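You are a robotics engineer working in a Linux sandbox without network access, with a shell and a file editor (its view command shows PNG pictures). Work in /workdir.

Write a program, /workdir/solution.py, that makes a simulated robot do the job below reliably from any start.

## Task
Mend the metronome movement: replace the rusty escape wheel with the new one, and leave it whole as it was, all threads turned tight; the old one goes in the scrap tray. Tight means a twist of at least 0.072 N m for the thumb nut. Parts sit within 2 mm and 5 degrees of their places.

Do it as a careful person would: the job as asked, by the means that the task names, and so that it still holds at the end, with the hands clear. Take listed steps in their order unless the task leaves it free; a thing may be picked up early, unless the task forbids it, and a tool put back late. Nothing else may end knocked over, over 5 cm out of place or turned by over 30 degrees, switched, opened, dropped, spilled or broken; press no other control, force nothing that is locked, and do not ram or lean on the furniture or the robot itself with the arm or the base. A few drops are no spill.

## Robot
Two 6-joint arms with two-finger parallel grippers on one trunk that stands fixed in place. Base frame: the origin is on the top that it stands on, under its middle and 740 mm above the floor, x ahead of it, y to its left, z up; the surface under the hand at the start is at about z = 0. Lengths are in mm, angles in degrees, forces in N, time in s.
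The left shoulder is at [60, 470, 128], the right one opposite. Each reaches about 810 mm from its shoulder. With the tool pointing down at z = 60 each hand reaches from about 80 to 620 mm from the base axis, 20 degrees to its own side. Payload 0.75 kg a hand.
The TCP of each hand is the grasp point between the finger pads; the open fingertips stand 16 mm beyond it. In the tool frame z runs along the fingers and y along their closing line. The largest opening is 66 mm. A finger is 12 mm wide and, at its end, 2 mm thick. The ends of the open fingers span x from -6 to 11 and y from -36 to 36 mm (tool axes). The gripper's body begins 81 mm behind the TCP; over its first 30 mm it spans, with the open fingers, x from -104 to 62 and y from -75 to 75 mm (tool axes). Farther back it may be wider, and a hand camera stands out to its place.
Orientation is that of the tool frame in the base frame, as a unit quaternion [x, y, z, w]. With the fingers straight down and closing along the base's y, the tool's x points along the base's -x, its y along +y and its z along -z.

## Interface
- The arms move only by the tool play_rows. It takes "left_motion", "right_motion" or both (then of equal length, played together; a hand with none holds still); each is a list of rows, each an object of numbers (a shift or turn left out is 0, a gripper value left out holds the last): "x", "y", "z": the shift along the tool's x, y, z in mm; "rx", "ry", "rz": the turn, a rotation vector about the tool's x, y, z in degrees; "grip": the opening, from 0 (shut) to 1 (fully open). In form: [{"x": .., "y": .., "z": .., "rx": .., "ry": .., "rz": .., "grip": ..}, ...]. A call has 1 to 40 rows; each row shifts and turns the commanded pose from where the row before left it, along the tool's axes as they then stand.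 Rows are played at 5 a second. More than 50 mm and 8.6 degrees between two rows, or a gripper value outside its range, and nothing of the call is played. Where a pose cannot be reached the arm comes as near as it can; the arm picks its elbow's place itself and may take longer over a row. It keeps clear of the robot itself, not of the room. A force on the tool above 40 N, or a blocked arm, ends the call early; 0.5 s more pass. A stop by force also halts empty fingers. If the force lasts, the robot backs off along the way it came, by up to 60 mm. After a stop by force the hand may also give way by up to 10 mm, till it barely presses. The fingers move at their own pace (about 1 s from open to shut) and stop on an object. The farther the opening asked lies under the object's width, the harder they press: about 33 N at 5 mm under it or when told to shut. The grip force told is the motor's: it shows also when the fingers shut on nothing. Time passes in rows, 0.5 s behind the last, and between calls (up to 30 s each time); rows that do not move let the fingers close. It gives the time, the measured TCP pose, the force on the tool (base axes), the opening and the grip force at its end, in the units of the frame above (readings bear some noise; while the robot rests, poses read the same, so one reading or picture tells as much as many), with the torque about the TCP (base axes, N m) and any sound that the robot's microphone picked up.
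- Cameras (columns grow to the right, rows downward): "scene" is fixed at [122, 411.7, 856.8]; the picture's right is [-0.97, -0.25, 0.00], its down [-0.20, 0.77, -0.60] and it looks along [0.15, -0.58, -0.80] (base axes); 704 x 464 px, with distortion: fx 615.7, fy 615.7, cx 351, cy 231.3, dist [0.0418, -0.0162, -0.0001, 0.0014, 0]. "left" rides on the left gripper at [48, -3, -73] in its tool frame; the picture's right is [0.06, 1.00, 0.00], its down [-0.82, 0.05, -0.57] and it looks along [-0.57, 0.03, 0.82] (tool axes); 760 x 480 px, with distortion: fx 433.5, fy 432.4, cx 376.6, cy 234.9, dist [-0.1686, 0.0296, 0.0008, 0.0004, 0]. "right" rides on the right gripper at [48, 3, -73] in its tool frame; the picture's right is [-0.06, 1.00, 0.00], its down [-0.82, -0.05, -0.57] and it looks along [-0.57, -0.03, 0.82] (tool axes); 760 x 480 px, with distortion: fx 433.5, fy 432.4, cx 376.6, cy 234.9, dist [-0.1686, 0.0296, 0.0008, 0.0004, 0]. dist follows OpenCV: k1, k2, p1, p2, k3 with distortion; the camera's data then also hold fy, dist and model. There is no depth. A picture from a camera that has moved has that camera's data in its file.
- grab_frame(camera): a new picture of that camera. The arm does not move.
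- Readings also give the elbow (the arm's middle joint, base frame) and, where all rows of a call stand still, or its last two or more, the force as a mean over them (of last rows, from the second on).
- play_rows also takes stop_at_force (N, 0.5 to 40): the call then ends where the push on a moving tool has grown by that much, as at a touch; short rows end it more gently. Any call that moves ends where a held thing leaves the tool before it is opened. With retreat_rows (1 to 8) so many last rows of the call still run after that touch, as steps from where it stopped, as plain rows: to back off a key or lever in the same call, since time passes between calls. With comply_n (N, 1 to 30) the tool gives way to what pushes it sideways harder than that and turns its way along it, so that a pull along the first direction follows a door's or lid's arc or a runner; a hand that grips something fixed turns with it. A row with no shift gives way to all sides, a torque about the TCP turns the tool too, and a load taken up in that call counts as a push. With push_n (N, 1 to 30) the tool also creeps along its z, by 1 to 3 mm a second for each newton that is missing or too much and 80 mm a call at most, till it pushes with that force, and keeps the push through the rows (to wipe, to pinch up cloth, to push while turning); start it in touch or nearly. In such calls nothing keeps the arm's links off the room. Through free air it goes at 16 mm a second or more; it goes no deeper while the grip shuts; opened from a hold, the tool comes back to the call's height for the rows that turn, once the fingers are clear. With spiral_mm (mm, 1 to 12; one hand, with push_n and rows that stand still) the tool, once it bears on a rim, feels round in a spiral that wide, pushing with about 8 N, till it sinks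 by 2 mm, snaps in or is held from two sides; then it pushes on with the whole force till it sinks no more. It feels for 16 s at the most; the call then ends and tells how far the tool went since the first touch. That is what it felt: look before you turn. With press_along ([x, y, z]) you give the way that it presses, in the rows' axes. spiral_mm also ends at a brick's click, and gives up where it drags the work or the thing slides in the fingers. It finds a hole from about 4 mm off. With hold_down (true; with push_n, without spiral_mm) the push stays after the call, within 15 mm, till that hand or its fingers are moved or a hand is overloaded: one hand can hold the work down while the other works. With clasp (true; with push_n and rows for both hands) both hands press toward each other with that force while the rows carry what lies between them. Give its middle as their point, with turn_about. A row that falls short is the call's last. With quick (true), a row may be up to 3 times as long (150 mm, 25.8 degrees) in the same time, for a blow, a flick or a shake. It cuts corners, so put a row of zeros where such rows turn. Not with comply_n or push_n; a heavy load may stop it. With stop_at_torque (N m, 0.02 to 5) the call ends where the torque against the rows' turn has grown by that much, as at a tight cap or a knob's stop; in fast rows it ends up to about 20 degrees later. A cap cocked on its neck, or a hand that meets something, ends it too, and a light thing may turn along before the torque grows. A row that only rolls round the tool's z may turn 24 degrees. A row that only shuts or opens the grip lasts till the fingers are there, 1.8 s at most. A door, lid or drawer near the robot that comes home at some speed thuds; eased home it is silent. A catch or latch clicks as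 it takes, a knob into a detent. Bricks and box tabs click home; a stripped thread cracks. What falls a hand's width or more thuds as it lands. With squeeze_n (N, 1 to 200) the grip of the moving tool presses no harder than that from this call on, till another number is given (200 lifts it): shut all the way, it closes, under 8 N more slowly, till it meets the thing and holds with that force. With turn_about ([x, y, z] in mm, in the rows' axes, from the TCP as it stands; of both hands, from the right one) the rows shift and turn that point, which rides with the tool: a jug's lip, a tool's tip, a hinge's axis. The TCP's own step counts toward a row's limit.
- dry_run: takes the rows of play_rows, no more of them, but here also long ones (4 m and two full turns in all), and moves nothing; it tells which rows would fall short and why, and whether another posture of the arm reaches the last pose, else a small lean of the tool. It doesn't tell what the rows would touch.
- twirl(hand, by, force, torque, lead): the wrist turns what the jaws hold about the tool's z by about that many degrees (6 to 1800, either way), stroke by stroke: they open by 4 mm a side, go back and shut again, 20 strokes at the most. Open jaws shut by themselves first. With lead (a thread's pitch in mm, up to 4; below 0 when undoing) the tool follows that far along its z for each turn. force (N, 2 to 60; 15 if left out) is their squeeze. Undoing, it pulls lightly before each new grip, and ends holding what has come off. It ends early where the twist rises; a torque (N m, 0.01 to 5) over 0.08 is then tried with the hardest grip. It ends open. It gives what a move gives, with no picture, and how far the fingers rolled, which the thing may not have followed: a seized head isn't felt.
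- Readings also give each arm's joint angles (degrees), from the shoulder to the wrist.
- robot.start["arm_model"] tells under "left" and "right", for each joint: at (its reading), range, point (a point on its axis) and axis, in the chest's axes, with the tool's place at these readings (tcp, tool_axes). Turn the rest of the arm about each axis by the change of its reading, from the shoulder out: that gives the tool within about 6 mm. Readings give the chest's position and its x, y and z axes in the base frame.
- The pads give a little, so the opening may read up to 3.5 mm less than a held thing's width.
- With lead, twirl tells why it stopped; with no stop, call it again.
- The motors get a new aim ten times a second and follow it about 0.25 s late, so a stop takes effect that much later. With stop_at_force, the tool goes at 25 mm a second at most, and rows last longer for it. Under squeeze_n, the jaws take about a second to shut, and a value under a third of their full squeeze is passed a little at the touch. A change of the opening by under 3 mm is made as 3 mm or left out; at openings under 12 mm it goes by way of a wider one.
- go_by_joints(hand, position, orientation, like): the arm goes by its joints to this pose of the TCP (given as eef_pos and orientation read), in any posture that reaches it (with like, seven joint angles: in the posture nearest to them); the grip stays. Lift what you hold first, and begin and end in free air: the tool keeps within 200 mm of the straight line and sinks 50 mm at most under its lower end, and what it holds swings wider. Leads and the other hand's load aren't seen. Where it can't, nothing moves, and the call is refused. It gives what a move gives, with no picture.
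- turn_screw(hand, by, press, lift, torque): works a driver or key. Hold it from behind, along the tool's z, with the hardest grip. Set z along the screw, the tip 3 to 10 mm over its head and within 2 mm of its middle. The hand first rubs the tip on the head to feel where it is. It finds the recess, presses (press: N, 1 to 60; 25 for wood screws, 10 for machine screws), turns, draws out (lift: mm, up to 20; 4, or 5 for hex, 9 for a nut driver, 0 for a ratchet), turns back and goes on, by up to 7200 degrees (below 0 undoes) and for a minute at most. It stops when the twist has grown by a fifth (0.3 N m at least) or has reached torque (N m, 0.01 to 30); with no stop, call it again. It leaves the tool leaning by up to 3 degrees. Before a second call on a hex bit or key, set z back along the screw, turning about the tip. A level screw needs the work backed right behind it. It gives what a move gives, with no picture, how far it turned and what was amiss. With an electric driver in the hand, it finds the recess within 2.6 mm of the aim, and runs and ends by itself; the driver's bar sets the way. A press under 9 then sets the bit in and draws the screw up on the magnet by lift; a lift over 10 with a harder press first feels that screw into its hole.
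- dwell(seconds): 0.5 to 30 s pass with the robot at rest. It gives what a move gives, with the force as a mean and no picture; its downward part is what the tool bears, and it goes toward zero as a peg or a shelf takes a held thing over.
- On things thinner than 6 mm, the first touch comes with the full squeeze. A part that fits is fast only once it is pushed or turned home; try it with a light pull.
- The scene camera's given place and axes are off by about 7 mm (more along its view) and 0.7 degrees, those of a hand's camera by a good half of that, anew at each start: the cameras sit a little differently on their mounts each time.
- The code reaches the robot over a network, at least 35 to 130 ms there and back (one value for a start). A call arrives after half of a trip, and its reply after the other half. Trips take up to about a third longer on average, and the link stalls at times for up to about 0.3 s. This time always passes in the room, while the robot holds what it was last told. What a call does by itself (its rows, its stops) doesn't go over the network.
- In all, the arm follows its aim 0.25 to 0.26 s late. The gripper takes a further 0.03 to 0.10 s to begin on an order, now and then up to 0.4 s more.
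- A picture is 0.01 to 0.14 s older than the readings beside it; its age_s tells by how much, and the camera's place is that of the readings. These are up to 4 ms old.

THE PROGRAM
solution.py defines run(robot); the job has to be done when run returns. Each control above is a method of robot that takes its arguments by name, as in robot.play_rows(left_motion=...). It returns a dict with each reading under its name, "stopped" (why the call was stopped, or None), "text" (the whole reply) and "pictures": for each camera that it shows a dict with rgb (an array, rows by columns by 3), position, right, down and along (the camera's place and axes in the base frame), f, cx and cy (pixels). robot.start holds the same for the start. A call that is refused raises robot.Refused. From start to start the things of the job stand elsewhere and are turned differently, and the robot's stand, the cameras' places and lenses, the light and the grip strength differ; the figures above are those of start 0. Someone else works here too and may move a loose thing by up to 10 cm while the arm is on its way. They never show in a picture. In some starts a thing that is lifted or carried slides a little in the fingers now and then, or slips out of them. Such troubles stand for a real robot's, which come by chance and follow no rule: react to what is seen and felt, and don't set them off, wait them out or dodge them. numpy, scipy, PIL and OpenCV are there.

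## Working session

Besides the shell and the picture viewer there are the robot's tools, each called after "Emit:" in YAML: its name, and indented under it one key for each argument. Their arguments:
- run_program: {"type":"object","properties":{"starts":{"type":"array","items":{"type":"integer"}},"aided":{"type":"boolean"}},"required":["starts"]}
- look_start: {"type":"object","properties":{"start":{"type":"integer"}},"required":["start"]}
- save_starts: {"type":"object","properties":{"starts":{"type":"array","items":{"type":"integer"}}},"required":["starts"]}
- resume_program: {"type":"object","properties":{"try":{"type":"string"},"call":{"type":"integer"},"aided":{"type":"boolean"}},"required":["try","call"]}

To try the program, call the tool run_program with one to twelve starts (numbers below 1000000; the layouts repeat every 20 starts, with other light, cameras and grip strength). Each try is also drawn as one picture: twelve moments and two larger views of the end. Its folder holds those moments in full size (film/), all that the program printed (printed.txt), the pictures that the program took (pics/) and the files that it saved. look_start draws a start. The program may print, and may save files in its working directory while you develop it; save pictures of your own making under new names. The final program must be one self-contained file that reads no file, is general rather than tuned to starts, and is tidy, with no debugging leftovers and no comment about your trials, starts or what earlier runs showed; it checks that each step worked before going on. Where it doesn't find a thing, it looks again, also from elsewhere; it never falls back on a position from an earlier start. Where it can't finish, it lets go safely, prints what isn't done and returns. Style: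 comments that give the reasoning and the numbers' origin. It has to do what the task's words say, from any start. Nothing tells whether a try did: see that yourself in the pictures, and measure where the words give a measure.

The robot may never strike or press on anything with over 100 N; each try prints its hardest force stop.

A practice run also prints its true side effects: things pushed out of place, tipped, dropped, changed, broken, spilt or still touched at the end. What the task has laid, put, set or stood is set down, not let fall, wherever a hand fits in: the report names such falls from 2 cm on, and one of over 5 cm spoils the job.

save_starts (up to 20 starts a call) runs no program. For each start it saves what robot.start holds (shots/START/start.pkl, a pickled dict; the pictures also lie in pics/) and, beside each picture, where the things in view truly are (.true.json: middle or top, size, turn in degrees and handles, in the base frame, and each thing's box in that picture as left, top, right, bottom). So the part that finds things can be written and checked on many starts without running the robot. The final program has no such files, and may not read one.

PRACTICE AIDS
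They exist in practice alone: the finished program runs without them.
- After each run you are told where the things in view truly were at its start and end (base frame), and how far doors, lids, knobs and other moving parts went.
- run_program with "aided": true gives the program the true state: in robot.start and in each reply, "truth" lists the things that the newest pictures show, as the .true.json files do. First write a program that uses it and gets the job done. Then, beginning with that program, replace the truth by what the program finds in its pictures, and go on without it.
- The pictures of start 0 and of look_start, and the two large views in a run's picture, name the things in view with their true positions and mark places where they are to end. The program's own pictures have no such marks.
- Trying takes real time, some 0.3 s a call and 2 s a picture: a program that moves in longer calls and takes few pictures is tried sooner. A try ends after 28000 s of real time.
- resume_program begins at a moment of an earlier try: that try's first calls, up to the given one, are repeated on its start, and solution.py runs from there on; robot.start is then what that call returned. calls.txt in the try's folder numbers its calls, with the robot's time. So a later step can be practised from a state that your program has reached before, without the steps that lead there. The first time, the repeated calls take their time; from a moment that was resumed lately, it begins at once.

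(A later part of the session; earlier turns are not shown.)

Emit:
run_program:
  starts: [3,7,18,13,17,10,2,9]
  aided: true

```text
start 3: the program ran to its end; ended at 3079 s after 1354 calls; force stops 0; side effects: none; picture: runs/037_start3/film.png
truly, at the start (base frame, mm): spring barrel middle [300.0, 40.0, 45.0], turned -90.0 degrees; centre wheel middle [294.0, 17.0, 45.0], turned -90.0 degrees; new wheel middle [237.0, -83.0, 25.0], turned -103.0 degrees; front plate middle [300.0, 20.0, 66.0], turned -90.0 degrees; thumb nut middle [279.0, 58.0, 66.0], turned -90.0 degrees; thumb nut middle [321.0, 58.0, 66.0], turned -90.0 degrees; thumb nut middle [281.0, -19.0, 66.0], turned -90.0 degrees; rusty escape wheel middle [304.0, 1.0, 45.0], turned -90.0 degrees; scrap tray top [380.0, -115.0, 17.0], turned -90.0 degrees; metronome case middle [388.0, -242.0, 58.0], turned 0.0 degrees; scrap tray middle [380.0, -115.0, 23.0], turned -90.0 degrees; movement frame middle [300.0, 20.0, 41.0], turned -90.0 degrees; metronome workboard middle [335.0, 20.0, 13.0], turned -90.0 degrees; metronome leaflet middle [611.0, -73.0, 133.0], turned -91.0 degrees
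truly, at the end (base frame, mm): spring barrel middle [300.0, 40.0, 45.0], turned -90.0 degrees; centre wheel middle [294.0, 17.0, 45.0], turned -90.0 degrees; new wheel middle [237.0, -83.0, 25.0], turned -103.0 degrees; front plate middle [413.0, 25.0, 18.0], turned -98.0 degrees; thumb nut middle [282.0, 120.0, 19.0], turned -37.0 degrees; thumb nut middle [211.0, 50.0, 19.0], turned -67.0 degrees; thumb nut middle [225.0, 91.0, 19.0], turned -51.0 degrees; rusty escape wheel middle [304.0, 1.0, 45.0], turned -89.0 degrees; scrap tray top [380.0, -116.0, 17.0], turned -90.0 degrees; scrap tray middle [380.0, -116.0, 23.0], turned -90.0 degrees; metronome case middle [388.0, -242.0, 58.0], turned 0.0 degrees; movement frame middle [300.0, 20.0, 41.0], turned -90.0 degrees; metronome workboard middle [335.0, 20.0, 13.0], turned -90.0 degrees; metronome leaflet middle [611.0, -73.0, 133.0], turned -91.0 degrees; teal t-shirt middle [308.0, -631.0, 32.0], its own corners (two of the hem, then the upper outer ends) [[229.0, -635.0, 1.0], [301.0, -627.0, 1.0], [358.0, -729.0, 1.0], [253.0, -554.0, 1.0]], the middle of its top edge [392.0, -653.0, 5.0], 20% lying open
Trying again: SLIP edge.
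Trying again: SLIP over.
Trying again: SLIP hover.
Trying again: SLIP over.
Trying again: SLIP over.
Trying again: SLIP edge.
Trying again: the front plate is not to be found.
Trying again: the front plate is not to be found.
Trying again: the front plate is not to be found.
Trying again: the front plate is not to be found.
Trying again: the front plate is not to be found.
gave up the front plate is not to be found

start 7: the program ran to its end; ended at 1624 s after 723 calls; force stops 1, the hardest at 56 N; side effects: none; picture: runs/037_start7/film.png
truly, at the start (base frame, mm): spring barrel middle [300.0, 90.0, 45.0], turned -90.0 degrees; centre wheel middle [294.0, 67.0, 45.0], turned -90.0 degrees; new wheel middle [201.0, -51.0, 25.0], turned 117.0 degrees; front plate middle [300.0, 70.0, 66.0], turned -90.0 degrees; thumb nut middle [279.0, 108.0, 66.0], turned -90.0 degrees; thumb nut middle [321.0, 108.0, 66.0], turned -90.0 degrees; thumb nut middle [281.0, 31.0, 66.0], turned -90.0 degrees; rusty escape wheel middle [304.0, 51.0, 45.0], turned -90.0 degrees; scrap tray top [380.0, -65.0, 17.0], turned -90.0 degrees; scrap tray middle [380.0, -65.0, 23.0], turned -90.0 degrees; metronome case middle [387.0, -192.0, 58.0], turned 0.0 degrees; movement frame middle [300.0, 70.0, 41.0], turned -90.0 degrees; metronome workboard middle [335.0, 70.0, 13.0], turned -90.0 degrees; metronome leaflet middle [605.0, 94.0, 133.0], turned -90.0 degrees
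truly, at the end (base frame, mm): spring barrel middle [301.0, 89.0, 45.0], turned -90.0 degrees; centre wheel middle [295.0, 66.0, 45.0], turned -90.0 degrees; new wheel middle [201.0, -51.0, 25.0], turned 117.0 degrees; front plate middle [301.0, 69.0, 66.0], turned -90.0 degrees; thumb nut middle [280.0, 107.0, 66.0], turned -90.0 degrees; thumb nut middle [322.0, 107.0, 66.0], turned -120.0 degrees; thumb nut middle [281.0, 30.0, 66.0], turned -90.0 degrees; rusty escape wheel middle [305.0, 50.0, 45.0], turned -90.0 degrees; scrap tray top [380.0, -65.0, 17.0], turned -90.0 degrees; movement frame middle [301.0, 69.0, 41.0], turned -90.0 degrees; metronome workboard middle [335.0, 70.0, 13.0], turned -90.0 degrees; scrap tray middle [380.0, -65.0, 23.0], turned -90.0 degrees; metronome case middle [388.0, -192.0, 58.0], turned 0.0 degrees; metronome leaflet middle [605.0, 94.0, 133.0], turned -90.0 degrees; teal t-shirt middle [308.0, -581.0, 32.0], its own corners (two of the hem, then the upper outer ends) [[229.0, -585.0, 1.0], [301.0, -577.0, 1.0], [357.0, -679.0, 1.0], [253.0, -504.0, 1.0]], the middle of its top edge [392.0, -603.0, 5.0], 20% lying open
Trying again: SLIP hover.
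Trying again: SLIP board.
Trying again: SLIP over.
Trying again: thumb nut 3 is not where it was.
Trying again: thumb nut 3 is not where it was.
Trying again: SLIP edge.
Trying again: SLIP over.
Trying again: stopped in row 7 (left hand): the force on the tool passed its limit at 56 N (the readings are from after the stop); the commanded pose is now the measured one.
Trying again: SLIP edge.
all recovered

start 18: the program ran to its end; ended at 1485 s after 688 calls; force stops 0; side effects: none; picture: runs/037_start18/film.png
truly, at the start (base frame, mm): spring barrel middle [300.0, -10.0, 45.0], turned -90.0 degrees; front plate middle [300.0, -30.0, 66.0], turned -90.0 degrees; thumb nut middle [321.0, 8.0, 66.0], turned -90.0 degrees; rusty escape wheel middle [304.0, -49.0, 45.0], turned -90.0 degrees; scrap tray top [380.0, -165.0, 17.0], turned -90.0 degrees; metronome case middle [387.0, -292.0, 58.0], turned 0.0 degrees; scrap tray middle [380.0, -165.0, 23.0], turned -90.0 degrees; movement frame middle [300.0, -30.0, 41.0], turned -90.0 degrees; metronome workboard middle [335.0, -30.0, 13.0], turned -90.0 degrees; metronome leaflet middle [607.0, -74.0, 133.0], turned -90.0 degrees
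truly, at the end (base frame, mm): spring barrel middle [300.0, -10.0, 45.0], turned -90.0 degrees; centre wheel middle [294.0, -33.0, 45.0], turned -89.0 degrees; front plate middle [417.0, -48.0, 21.0], turned -9.0 degrees; thumb nut middle [301.0, -126.0, 19.0], turned -136.0 degrees; thumb nut middle [224.0, -56.0, 19.0], turned -42.0 degrees; thumb nut middle [226.0, -103.0, 19.0], turned -159.0 degrees; rusty escape wheel middle [378.0, -164.0, 29.0], turned -170.0 degrees; scrap tray top [380.0, -165.0, 17.0], turned -90.0 degrees; scrap tray middle [380.0, -165.0, 23.0], turned -90.0 degrees; metronome case middle [388.0, -292.0, 58.0], turned 0.0 degrees; movement frame middle [300.0, -30.0, 41.0], turned -90.0 degrees; metronome workboard middle [335.0, -30.0, 13.0], turned -90.0 degrees; metronome leaflet middle [607.0, -74.0, 133.0], turned -90.0 degrees; white plug middle [295.0, 621.0, 6.0], turned 165.0 degrees; white plug middle [255.0, 621.0, 6.0], turned 121.0 degrees; green plug middle [225.0, 613.0, 7.0], turned 166.0 degrees
truly, parts that move: care kit box right side turns from 90 (shut) to 0 (open) degrees: 0 at the start, 0 to 0 on the way, 0 at the end; care kit box right front ear turns from 90 (shut) to 0 (open) degrees: -0 at the start, -0 to -0 on the way, -0 at the end
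Trying again: SLIP hover.
Trying again: SLIP over.
Trying again: the fingers missed the rusty wheel.
Trying again: SLIP edge.
Trying again: SLIP over.
Trying again: SLIP over.
all recovered

start 13: the program ran to its end; ended at 889 s after 449 calls; force stops 0; side effects: none; picture: runs/037_start13/film.png
truly, at the start (base frame, mm): spring barrel middle [300.0, 90.0, 45.0], turned -90.0 degrees; centre wheel middle [294.0, 67.0, 45.0], turned -90.0 degrees; new wheel middle [249.0, -49.0, 25.0], turned 103.0 degrees; front plate middle [300.0, 70.0, 66.0], turned -90.0 degrees; thumb nut middle [279.0, 108.0, 66.0], turned -90.0 degrees; thumb nut middle [321.0, 108.0, 66.0], turned -90.0 degrees; thumb nut middle [281.0, 31.0, 66.0], turned -90.0 degrees; rusty escape wheel middle [304.0, 51.0, 45.0], turned -90.0 degrees; scrap tray top [367.0, -69.0, 17.0], turned -174.0 degrees; movement frame middle [300.0, 70.0, 41.0], turned -90.0 degrees; metronome case middle [388.0, -192.0, 58.0], turned 0.0 degrees; metronome workboard middle [335.0, 70.0, 13.0], turned -90.0 degrees; scrap tray middle [367.0, -69.0, 23.0], turned -174.0 degrees; metronome leaflet middle [612.0, 156.0, 133.0], turned -88.0 degrees
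truly, at the end (base frame, mm): spring barrel middle [300.0, 89.0, 45.0], turned -90.0 degrees; centre wheel middle [294.0, 66.0, 45.0], turned -90.0 degrees; new wheel middle [249.0, -49.0, 25.0], turned 103.0 degrees; front plate middle [365.0, 268.0, 21.0], turned -90.0 degrees; thumb nut middle [280.0, 168.0, 19.0], turned -56.0 degrees; thumb nut middle [224.0, 99.0, 19.0], turned -121.0 degrees; thumb nut middle [228.0, 143.0, 19.0], turned -57.0 degrees; rusty escape wheel middle [399.0, -82.0, 29.0], turned -112.0 degrees; scrap tray top [368.0, -70.0, 17.0], turned -174.0 degrees; scrap tray middle [368.0, -70.0, 23.0], turned -174.0 degrees; movement frame middle [300.0, 69.0, 41.0], turned -90.0 degrees; metronome workboard middle [335.0, 70.0, 13.0], turned -90.0 degrees; metronome case middle [388.0, -192.0, 58.0], turned 0.0 degrees; metronome leaflet middle [612.0, 156.0, 133.0], turned -88.0 degrees; teal t-shirt middle [308.0, -581.0, 32.0], its own corners (two of the hem, then the upper outer ends) [[229.0, -585.0, 1.0], [301.0, -577.0, 1.0], [358.0, -679.0, 1.0], [253.0, -504.0, 1.0]], the middle of its top edge [392.0, -603.0, 5.0], 20% lying open
Trying again: SLIP hover.
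Trying again: SLIP edge.
Trying again: a place is out of reach.
Trying again: a place is out of reach.
Trying again: a place is out of reach.
all recovered

start 17: the program ran to its end; ended at 1874 s after 825 calls; force stops 0; side effects: none; picture: runs/037_start17/film.png
truly, at the start (base frame, mm): spring barrel middle [300.0, -10.0, 45.0], turned -90.0 degrees; centre wheel middle [294.0, -33.0, 45.0], turned -90.0 degrees; new wheel middle [243.0, -151.0, 25.0], turned -89.0 degrees; front plate middle [300.0, -30.0, 66.0], turned -90.0 degrees; thumb nut middle [279.0, 8.0, 66.0], turned -90.0 degrees; thumb nut middle [321.0, 8.0, 66.0], turned -90.0 degrees; thumb nut middle [281.0, -69.0, 66.0], turned -90.0 degrees; rusty escape wheel middle [304.0, -49.0, 45.0], turned -90.0 degrees; scrap tray top [362.0, -159.0, 17.0], turned 177.0 degrees; movement frame middle [300.0, -30.0, 41.0], turned -90.0 degrees; metronome workboard middle [335.0, -30.0, 13.0], turned -90.0 degrees; metronome case middle [388.0, -292.0, 58.0], turned 0.0 degrees; scrap tray middle [362.0, -159.0, 23.0], turned 177.0 degrees; metronome leaflet middle [612.0, -46.0, 133.0], turned -88.0 degrees
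truly, at the end (base frame, mm): spring barrel middle [300.0, -10.0, 45.0], turned -90.0 degrees; centre wheel middle [294.0, -33.0, 45.0], turned -90.0 degrees; new wheel middle [243.0, -151.0, 25.0], turned -89.0 degrees; front plate middle [300.0, -30.0, 66.0], turned -90.0 degrees; thumb nut middle [279.0, 8.0, 66.0], turned -90.0 degrees; thumb nut middle [321.0, 8.0, 66.0], turned -90.0 degrees; thumb nut middle [281.0, -69.0, 66.0], turned -151.0 degrees; rusty escape wheel middle [304.0, -49.0, 45.0], turned -90.0 degrees; scrap tray top [363.0, -159.0, 17.0], turned 176.0 degrees; movement frame middle [300.0, -30.0, 41.0], turned -90.0 degrees; metronome workboard middle [335.0, -30.0, 13.0], turned -90.0 degrees; scrap tray middle [363.0, -159.0, 23.0], turned 176.0 degrees; metronome case middle [388.0, -292.0, 58.0], turned 0.0 degrees; metronome leaflet middle [612.0, -46.0, 133.0], turned -88.0 degrees
Trying again: SLIP over.
Trying again: thumb nut 1 is not where it was.
Trying again: SLIP edge.
Trying again: SLIP edge.
Trying again: SLIP hover.
Trying again: SLIP over.
Trying again: SLIP board.
Trying again: thumb nut 1 is not where it was.
all recovered

start 10: the program ran to its end; ended at 1367 s after 601 calls; force stops 1, the hardest at 42 N; side effects: none; picture: runs/037_start10/film.png
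truly, at the start (base frame, mm): spring barrel middle [300.0, 40.0, 45.0], turned -90.0 degrees; centre wheel middle [294.0, 17.0, 45.0], turned -90.0 degrees; new wheel middle [241.0, -146.0, 25.0], turned -86.0 degrees; front plate middle [300.0, 20.0, 66.0], turned -90.0 degrees; thumb nut middle [279.0, 58.0, 66.0], turned -90.0 degrees; thumb nut middle [321.0, 58.0, 66.0], turned -90.0 degrees; thumb nut middle [281.0, -19.0, 66.0], turned -90.0 degrees; rusty escape wheel middle [304.0, 1.0, 45.0], turned -90.0 degrees; scrap tray top [405.0, 55.0, 17.0], turned -96.0 degrees; metronome case middle [388.0, -242.0, 58.0], turned 0.0 degrees; movement frame middle [300.0, 20.0, 41.0], turned -90.0 degrees; scrap tray middle [405.0, 55.0, 23.0], turned -96.0 degrees; metronome workboard middle [335.0, 20.0, 13.0], turned -90.0 degrees; metronome leaflet middle [604.0, 59.0, 133.0], turned -92.0 degrees
truly, at the end (base frame, mm): spring barrel middle [300.0, 39.0, 45.0], turned -90.0 degrees; centre wheel middle [295.0, 16.0, 45.0], turned -83.0 degrees; new wheel middle [241.0, -146.0, 25.0], turned -86.0 degrees; front plate middle [365.0, 225.0, 21.0], turned -90.0 degrees; thumb nut middle [283.0, 122.0, 19.0], turned -54.0 degrees; thumb nut middle [225.0, 47.0, 19.0], turned -117.0 degrees; thumb nut middle [228.0, 91.0, 19.0], turned -95.0 degrees; rusty escape wheel middle [408.0, 52.0, 25.0], turned 1.0 degrees; scrap tray top [405.0, 55.0, 17.0], turned -96.0 degrees; scrap tray middle [405.0, 55.0, 23.0], turned -96.0 degrees; metronome workboard middle [335.0, 20.0, 13.0], turned -90.0 degrees; movement frame middle [300.0, 19.0, 41.0], turned -90.0 degrees; metronome leaflet middle [604.0, 59.0, 133.0], turned -92.0 degrees; metronome case middle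 [388.0, -242.0, 58.0], turned 0.0 degrees; teal t-shirt middle [308.0, -631.0, 32.0], its own corners (two of the hem, then the upper outer ends) [[229.0, -635.0, 1.0], [301.0, -627.0, 1.0], [358.0, -729.0, 1.0], [253.0, -554.0, 1.0]], the middle of its top edge [392.0, -653.0, 5.0], 20% lying open
Trying again: SLIP hover.
Trying again: SLIP over.
Trying again: SLIP over.
Trying again: the hand cannot get at the rusty wheel.
Trying again: stopped in row 10 (left hand): the force on the tool passed its limit at 42 N (the readings are from after the stop); the commanded pose is now the measured one.
Trying again: the hand cannot get at the rusty wheel.
Trying again: the hand cannot get at the rusty wheel.
Trying again: the hand cannot get at the rusty wheel.
Trying again: SLIP edge.
Trying again: the hand cannot get at the rusty wheel.
Trying again: SLIP over.
Trying again: something is in the hand's way.
all recovered

start 2: the program ran to its end; ended at 1046 s after 480 calls; force stops 0; side effects: clock frame is still touched; picture: runs/037_start2/film.png
truly, at the start (base frame, mm): spring barrel middle [300.0, 90.0, 45.0], turned -90.0 degrees; new wheel middle [215.0, -92.0, 25.0], turned 103.0 degrees; front plate middle [300.0, 70.0, 66.0], turned -90.0 degrees; thumb nut middle [279.0, 108.0, 66.0], turned -90.0 degrees; thumb nut middle [321.0, 108.0, 66.0], turned -90.0 degrees; thumb nut middle [281.0, 31.0, 66.0], turned -90.0 degrees; rusty escape wheel middle [304.0, 51.0, 45.0], turned -90.0 degrees; scrap tray top [385.0, -43.0, 17.0], turned -179.0 degrees; metronome case middle [388.0, -192.0, 58.0], turned 0.0 degrees; movement frame middle [300.0, 70.0, 41.0], turned -90.0 degrees; metronome workboard middle [335.0, 70.0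, 13.0], turned -90.0 degrees; scrap tray middle [385.0, -43.0, 23.0], turned -179.0 degrees; metronome leaflet middle [616.0, 73.0, 133.0], turned -89.0 degrees
truly, at the end (base frame, mm): spring barrel middle [300.0, 89.0, 45.0], turned -90.0 degrees; centre wheel middle [294.0, 66.0, 45.0], turned -90.0 degrees; new wheel middle [215.0, -92.0, 25.0], turned 103.0 degrees; front plate middle [361.0, 272.0, 21.0], turned -90.0 degrees; thumb nut middle [223.0, 97.0, 19.0], turned -120.0 degrees; rusty escape wheel middle [347.0, 56.0, 25.0], turned -92.0 degrees; scrap tray top [385.0, -43.0, 17.0], turned -179.0 degrees; metronome workboard middle [335.0, 70.0, 13.0], turned -90.0 degrees; movement frame middle [300.0, 69.0, 41.0], turned -90.0 degrees; scrap tray middle [385.0, -43.0, 23.0], turned -179.0 degrees; metronome case middle [388.0, -192.0, 58.0], turned 0.0 degrees; metronome leaflet middle [616.0, 73.0, 133.0], turned -89.0 degrees; teal t-shirt middle [308.0, -581.0, 32.0], its own corners (two of the hem, then the upper outer ends) [[229.0, -585.0, 1.0], [301.0, -577.0, 1.0], [358.0, -679.0, 1.0], [253.0, -504.0, 1.0]], the middle of its top edge [392.0, -603.0, 5.0], 20% lying open
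Trying again: SLIP edge.
Trying again: something is in the hand's way.
Trying again: something is in the hand's way.
Trying again: something is in the hand's way.
Trying again: something is in the hand's way.
Trying again: something is in the hand's way.
gave up something is in the hand's way

start 9: the program ran to its end; ended at 1123 s after 522 calls; force stops 0; side effects: clock frame is still touched; picture: runs/037_start9/film.png
truly, at the start (base frame, mm): spring barrel middle [300.0, 140.0, 45.0], turned -90.0 degrees; centre wheel middle [294.0, 117.0, 45.0], turned -90.0 degrees; new wheel middle [279.0, 31.0, 25.0], turned 66.0 degrees; front plate middle [300.0, 120.0, 66.0], turned -90.0 degrees; thumb nut middle [279.0, 158.0, 66.0], turned -90.0 degrees; thumb nut middle [321.0, 158.0, 66.0], turned -90.0 degrees; thumb nut middle [281.0, 81.0, 66.0], turned -90.0 degrees; rusty escape wheel middle [304.0, 101.0, 45.0], turned -90.0 degrees; scrap tray top [364.0, -12.0, 17.0], turned 12.0 degrees; metronome case middle [387.0, -142.0, 58.0], turned 0.0 degrees; scrap tray middle [364.0, -12.0, 23.0], turned 12.0 degrees; movement frame middle [300.0, 120.0, 41.0], turned -90.0 degrees; metronome workboard middle [335.0, 120.0, 13.0], turned -90.0 degrees; metronome leaflet middle [612.0, 48.0, 133.0], turned -89.0 degrees
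truly, at the end (base frame, mm): spring barrel middle [301.0, 140.0, 45.0], turned -90.0 degrees; centre wheel middle [295.0, 117.0, 45.0], turned -91.0 degrees; new wheel middle [279.0, 31.0, 25.0], turned 66.0 degrees; front plate middle [360.0, 323.0, 21.0], turned -110.0 degrees; thumb nut middle [277.0, 219.0, 19.0], turned -54.0 degrees; thumb nut middle [223.0, 146.0, 19.0], turned -116.0 degrees; thumb nut middle [223.0, 189.0, 19.0], turned -44.0 degrees; rusty escape wheel middle [276.0, 96.0, 40.0], turned -106.0 degrees; scrap tray top [364.0, -12.0, 17.0], turned 12.0 degrees; movement frame middle [301.0, 120.0, 41.0], turned -90.0 degrees; metronome workboard middle [335.0, 120.0, 13.0], turned -90.0 degrees; scrap tray middle [364.0, -12.0, 23.0], turned 12.0 degrees; metronome case middle [388.0, -142.0, 58.0], turned 0.0 degrees; teal t-shirt middle [308.0, -531.0, 32.0], its own corners (two of the hem, then the upper outer ends) [[229.0, -535.0, 1.0], [301.0, -527.0, 1.0], [357.0, -629.0, 1.0], [253.0, -454.0, 1.0]], the middle of its top edge [392.0, -553.0, 5.0], 20% lying open; metronome leaflet middle [612.0, 48.0, 133.0], turned -89.0 degrees
Trying again: stopped in row 7 (left hand): the held thing left the tool; the commanded pose is now the measured one.
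Trying again: SLIP hover.
Trying again: SLIP over.
Trying again: something is in the hand's way.
Trying again: something is in the hand's way.
Trying again: something is in the hand's way.
Trying again: something is in the hand's way.
Trying again: something is in the hand's way.
gave up something is in the hand's way
```

```bash
cd /workdir && ls && wc -l parts/* && cat build.py final.py
```

```text
a.txt
an1.py
an2.py
an3.py
b.txt
ba0.py
base.py
build.py
calib.py
ck.py
dev.py
dr
ed.py
exp1.py
exp2.py
exp_id.py
expc.py
expd.py
final.py
fits0.pkl
fits1.pkl
good_034.py
h1.py
harness.py
id1.py
id2.py
id3.py
id4.py
id5.py
kin.py
lg
model0.py
mont.py
mounts.pkl
old
parts
pics
pk
plt.py
runs
shots
show.py
sm
solution.py
start0
t1.py
t2.py
t3.py
t4.py
t5.py
t6.py
t7.py
t8.py
t9.py
v.png
v.py
v2.py
vis.py
wm.py
   88 parts/10_geometry.py
  282 parts/20_tracker.py
  107 parts/25_shapes.py
  468 parts/30_arm.py
  154 parts/40_find.py
  497 parts/50_bench.py
  346 parts/60_job.py
 1942 total
import glob,sys
LOG='''

_log=[]
def log(*a):
    with np.printoptions(precision=2,suppress=True,linewidth=200):
        s=' '.join(str(round(x,3) if isinstance(x,float) else x) for x in a)
    open('log.txt','a').write(s+'\\n')
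def odd(reply):
    return [l for l in reply['text'].split('\\n') if l and not l.startswith(('left_','right_','chest','t:','left joints','right joints'))] or ''
def keep(name,obj):
    import pickle
    pickle.dump(obj,open(name+'.pkl','wb'))
_n=[0]
def snap(job,pic,tag='m'):
    a=job.arm; _n[0]+=1
    keep('s%03d_%s'%(_n[0],tag),dict(png=cv2.imencode('.png',pic.rgb,[cv2.IMWRITE_PNG_COMPRESSION,1])[1],focal=pic.focal,centre=pic.centre,dist=pic.dist,eye=pic.eye,tool=a.tool,place=a.place,w=a.width,q=a.q,side=a.side,hold=getattr(job,'hold',None) if job.held else None,held=job.held.name if job.held else None)); log('snap',_n[0],tag); return pic
def checkpoint(job,tag):
    import pickle
    names={id(v):k for k,v in globals().items() if (isinstance(v,type) and v.__module__==__name__) or isinstance(v,Shape) or k in ('brass','red','rust','steel')}
    names[id(job.robot)]='robot'
    class P(pickle.Pickler):
        def persistent_id(self,o): return names.get(id(o))
    P(open('ck_'+tag+'.pkl','wb')).dump(job); log('CHECKPOINT',tag,'t',job.arm.reply['t'])
def load(robot,f):
    import pickle
    class U(pickle.Unpickler):
        def persistent_load(self,k): return robot if k=='robot' else globals()[k]
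    return U(open('/workdir/runs/'+f+'.pkl','rb')).load()
'''
src=''.join(open(f).read() for f in sorted(glob.glob('parts/[0-8]*.py')))+LOG+''.join(open(f).read() for f in sys.argv[1:])
open('solution.py','w').write(src)
compile(src,'solution.py','exec')
# builds the tidy program (no logging) -> given file, default solution.py; reports unused names and long lines
import ast,glob,re,sys
src=''.join(open(f).read() for f in sorted(glob.glob('parts/[0-8]*.py')))
src=''.join(l for l in src.splitlines(True) if not re.match(r'\s*(log|snap|checkpoint)\(',l))
src=src.replace('def look(self, target=None, tag="m"):','def look(self, target=None):')
src=re.sub(r'self\.look\(None, "\w+"\)','self.look()',src)
src=re.sub(r'self\.look\((\w+), "\w+"\)',r'self.look(\1)',src)
open(sys.argv[1] if len(sys.argv)>1 else 'solution.py','w').write(src)
tree=ast.parse(src)
loads={n.id for n in ast.walk(tree) if isinstance(n,ast.Name) and isinstance(n.ctx,ast.Load)}
attrs={n.attr for n in ast.walk(tree) if isinstance(n,ast.Attribute) and isinstance(n.ctx,ast.Load)}
import builtins
defined={n.id for n in ast.walk(tree) if isinstance(n,ast.Name) and isinstance(n.ctx,ast.Store)}|{n.name for n in ast.walk(tree) if isinstance(n,(ast.FunctionDef,ast.ClassDef))}|{n.arg for n in ast.walk(tree) if isinstance(n,ast.arg)}|{(a.asname or a.name) for n in ast.walk(tree) if isinstance(n,(ast.Import,ast.ImportFrom)) for a in n.names}|{n.name for n in ast.walk(tree) if isinstance(n,ast.ExceptHandler)}
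print('undefined',loads-defined-set(dir(builtins)))
print('unused',{d for d in defined if d not in loads and d not in attrs})
print('unused attrs',{n.attr for n in ast.walk(tree) if isinstance(n,ast.Attribute) and isinstance(n.ctx,ast.Store)}-attrs)
for f in ast.walk(tree):
    if isinstance(f,ast.FunctionDef):
        st={n.id for n in ast.walk(f) if isinstance(n,ast.Name) and isinstance(n.ctx,ast.Store)}|{a.arg for a in f.args.args}
        ld={n.id for n in ast.walk(f) if isinstance(n,ast.Name) and isinstance(n.ctx,ast.Load)}
        if st-ld-{'_','self'}: print('local',f.name,st-ld-{'_','self'})
print('lines',src.count('\n'),'long',[(i+1,len(l)) for i,l in enumerate(src.split('\n')) if len(l)>120])
```

```bash
cd /workdir && ls -d tries/* 2>/dev/null | tail -20; cat sm; cat pk; cat dr
```

```text
#!/bin/bash
# short summary of a run's logs
for d in runs/$1*/; do echo "== $d"; grep -E "^(STEP|TROUBLE|blocked|hover|rest)" $d/log.txt | sed -E 's/thumb nut /n/; s/the front plate/pl/; s/the new wheel/new/; s/^STEP //; s/ t ([0-9]+)\.[0-9]/@\1/; s/ +/ /g; s/\(0, 0\) //' | tr '\n' ';' | cut -c1-${2:-1500}; echo; done
#!/usr/bin/env python3
# picks that went wrong: ./pk RUNDIR
import sys,re
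sys.path.insert(0,'/workdir')
from dev import *
run=sys.argv[1]; L=open(f'/workdir/runs/{run}/log.txt').read().split('\n')
n=None;tr=None;last=None;room=None
for i,l in enumerate(L):
    m=re.match(r'snap (\d+) (\w+)',l)
    if m: n=int(m[1]); tag=m[2]
    if l.startswith('TRUTH True'): tr=l[11:]
    if l.startswith('roomiest'): room=re.sub(r'np.float64|(?<=\.\d)\d+','',l.split(' (',1)[1])
    if l.startswith('play'): last=l
    if l.startswith('SLIP'): print('--',l[:30])
    if l.startswith('TROUBLE') and 'SLIP' not in l:
        p=snap(run,n); T=p.tool; z=-T[:3,2]
        print(n,tag,p.d['side'],l[8:45],'| tool',T[:3,3].round(0),'lean %.0f to %.0f'%(angle_between(z,UP),heading(z)),'cam %.0f'%heading(T[:3,0]),'room',room,'| end',re.search(r'pos (\[.*?\])',last)[1],'|',re.sub(r'\(\[(27[89]|32[01]|28[0-4]|325), -?[0-9]+, 66\], 0, -?\d+\),? ?','',tr.replace('.0','')) if tr else '')
#!/bin/bash
# drop-test summary: ./dr RUNDIR [from] [count]
sed -n '/^STEP dropping/,$p' runs/$1/log.txt | grep -E "^(SLIP|TROUBLE|examined|TRUTH|OUTCOME|blocked|rest|pick|spot)" | sed -E 's/thumb nut/n/; s/the new wheel/new/; s/the front plate/pl/; s/np.float64//g; s/ +/ /g; s/([0-9]\.[0-9])[0-9]*( |\]|$)/\1@\2/g' | sed -E 's/@//g; s/\.0([],)])/\1/g; s/\(\[(279|321|281), -?[0-9]+, 66\], 0, -9[01]\),? ?//g; s/^pick (n .|new|pl) ([0-9.]+) [0-9]+ .*/pick \2/; s/\[ /[/g' | tr '\n' ';' | sed -E 's/;(SLIP [a-z])/\n\1/g; s/TROUBLE SLIP //g; s/examined /ex /g; s/TRUTH //g' | tail -n +${2:-1} | head -${3:-40} | cut -c1-${4:-900}; echo
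```

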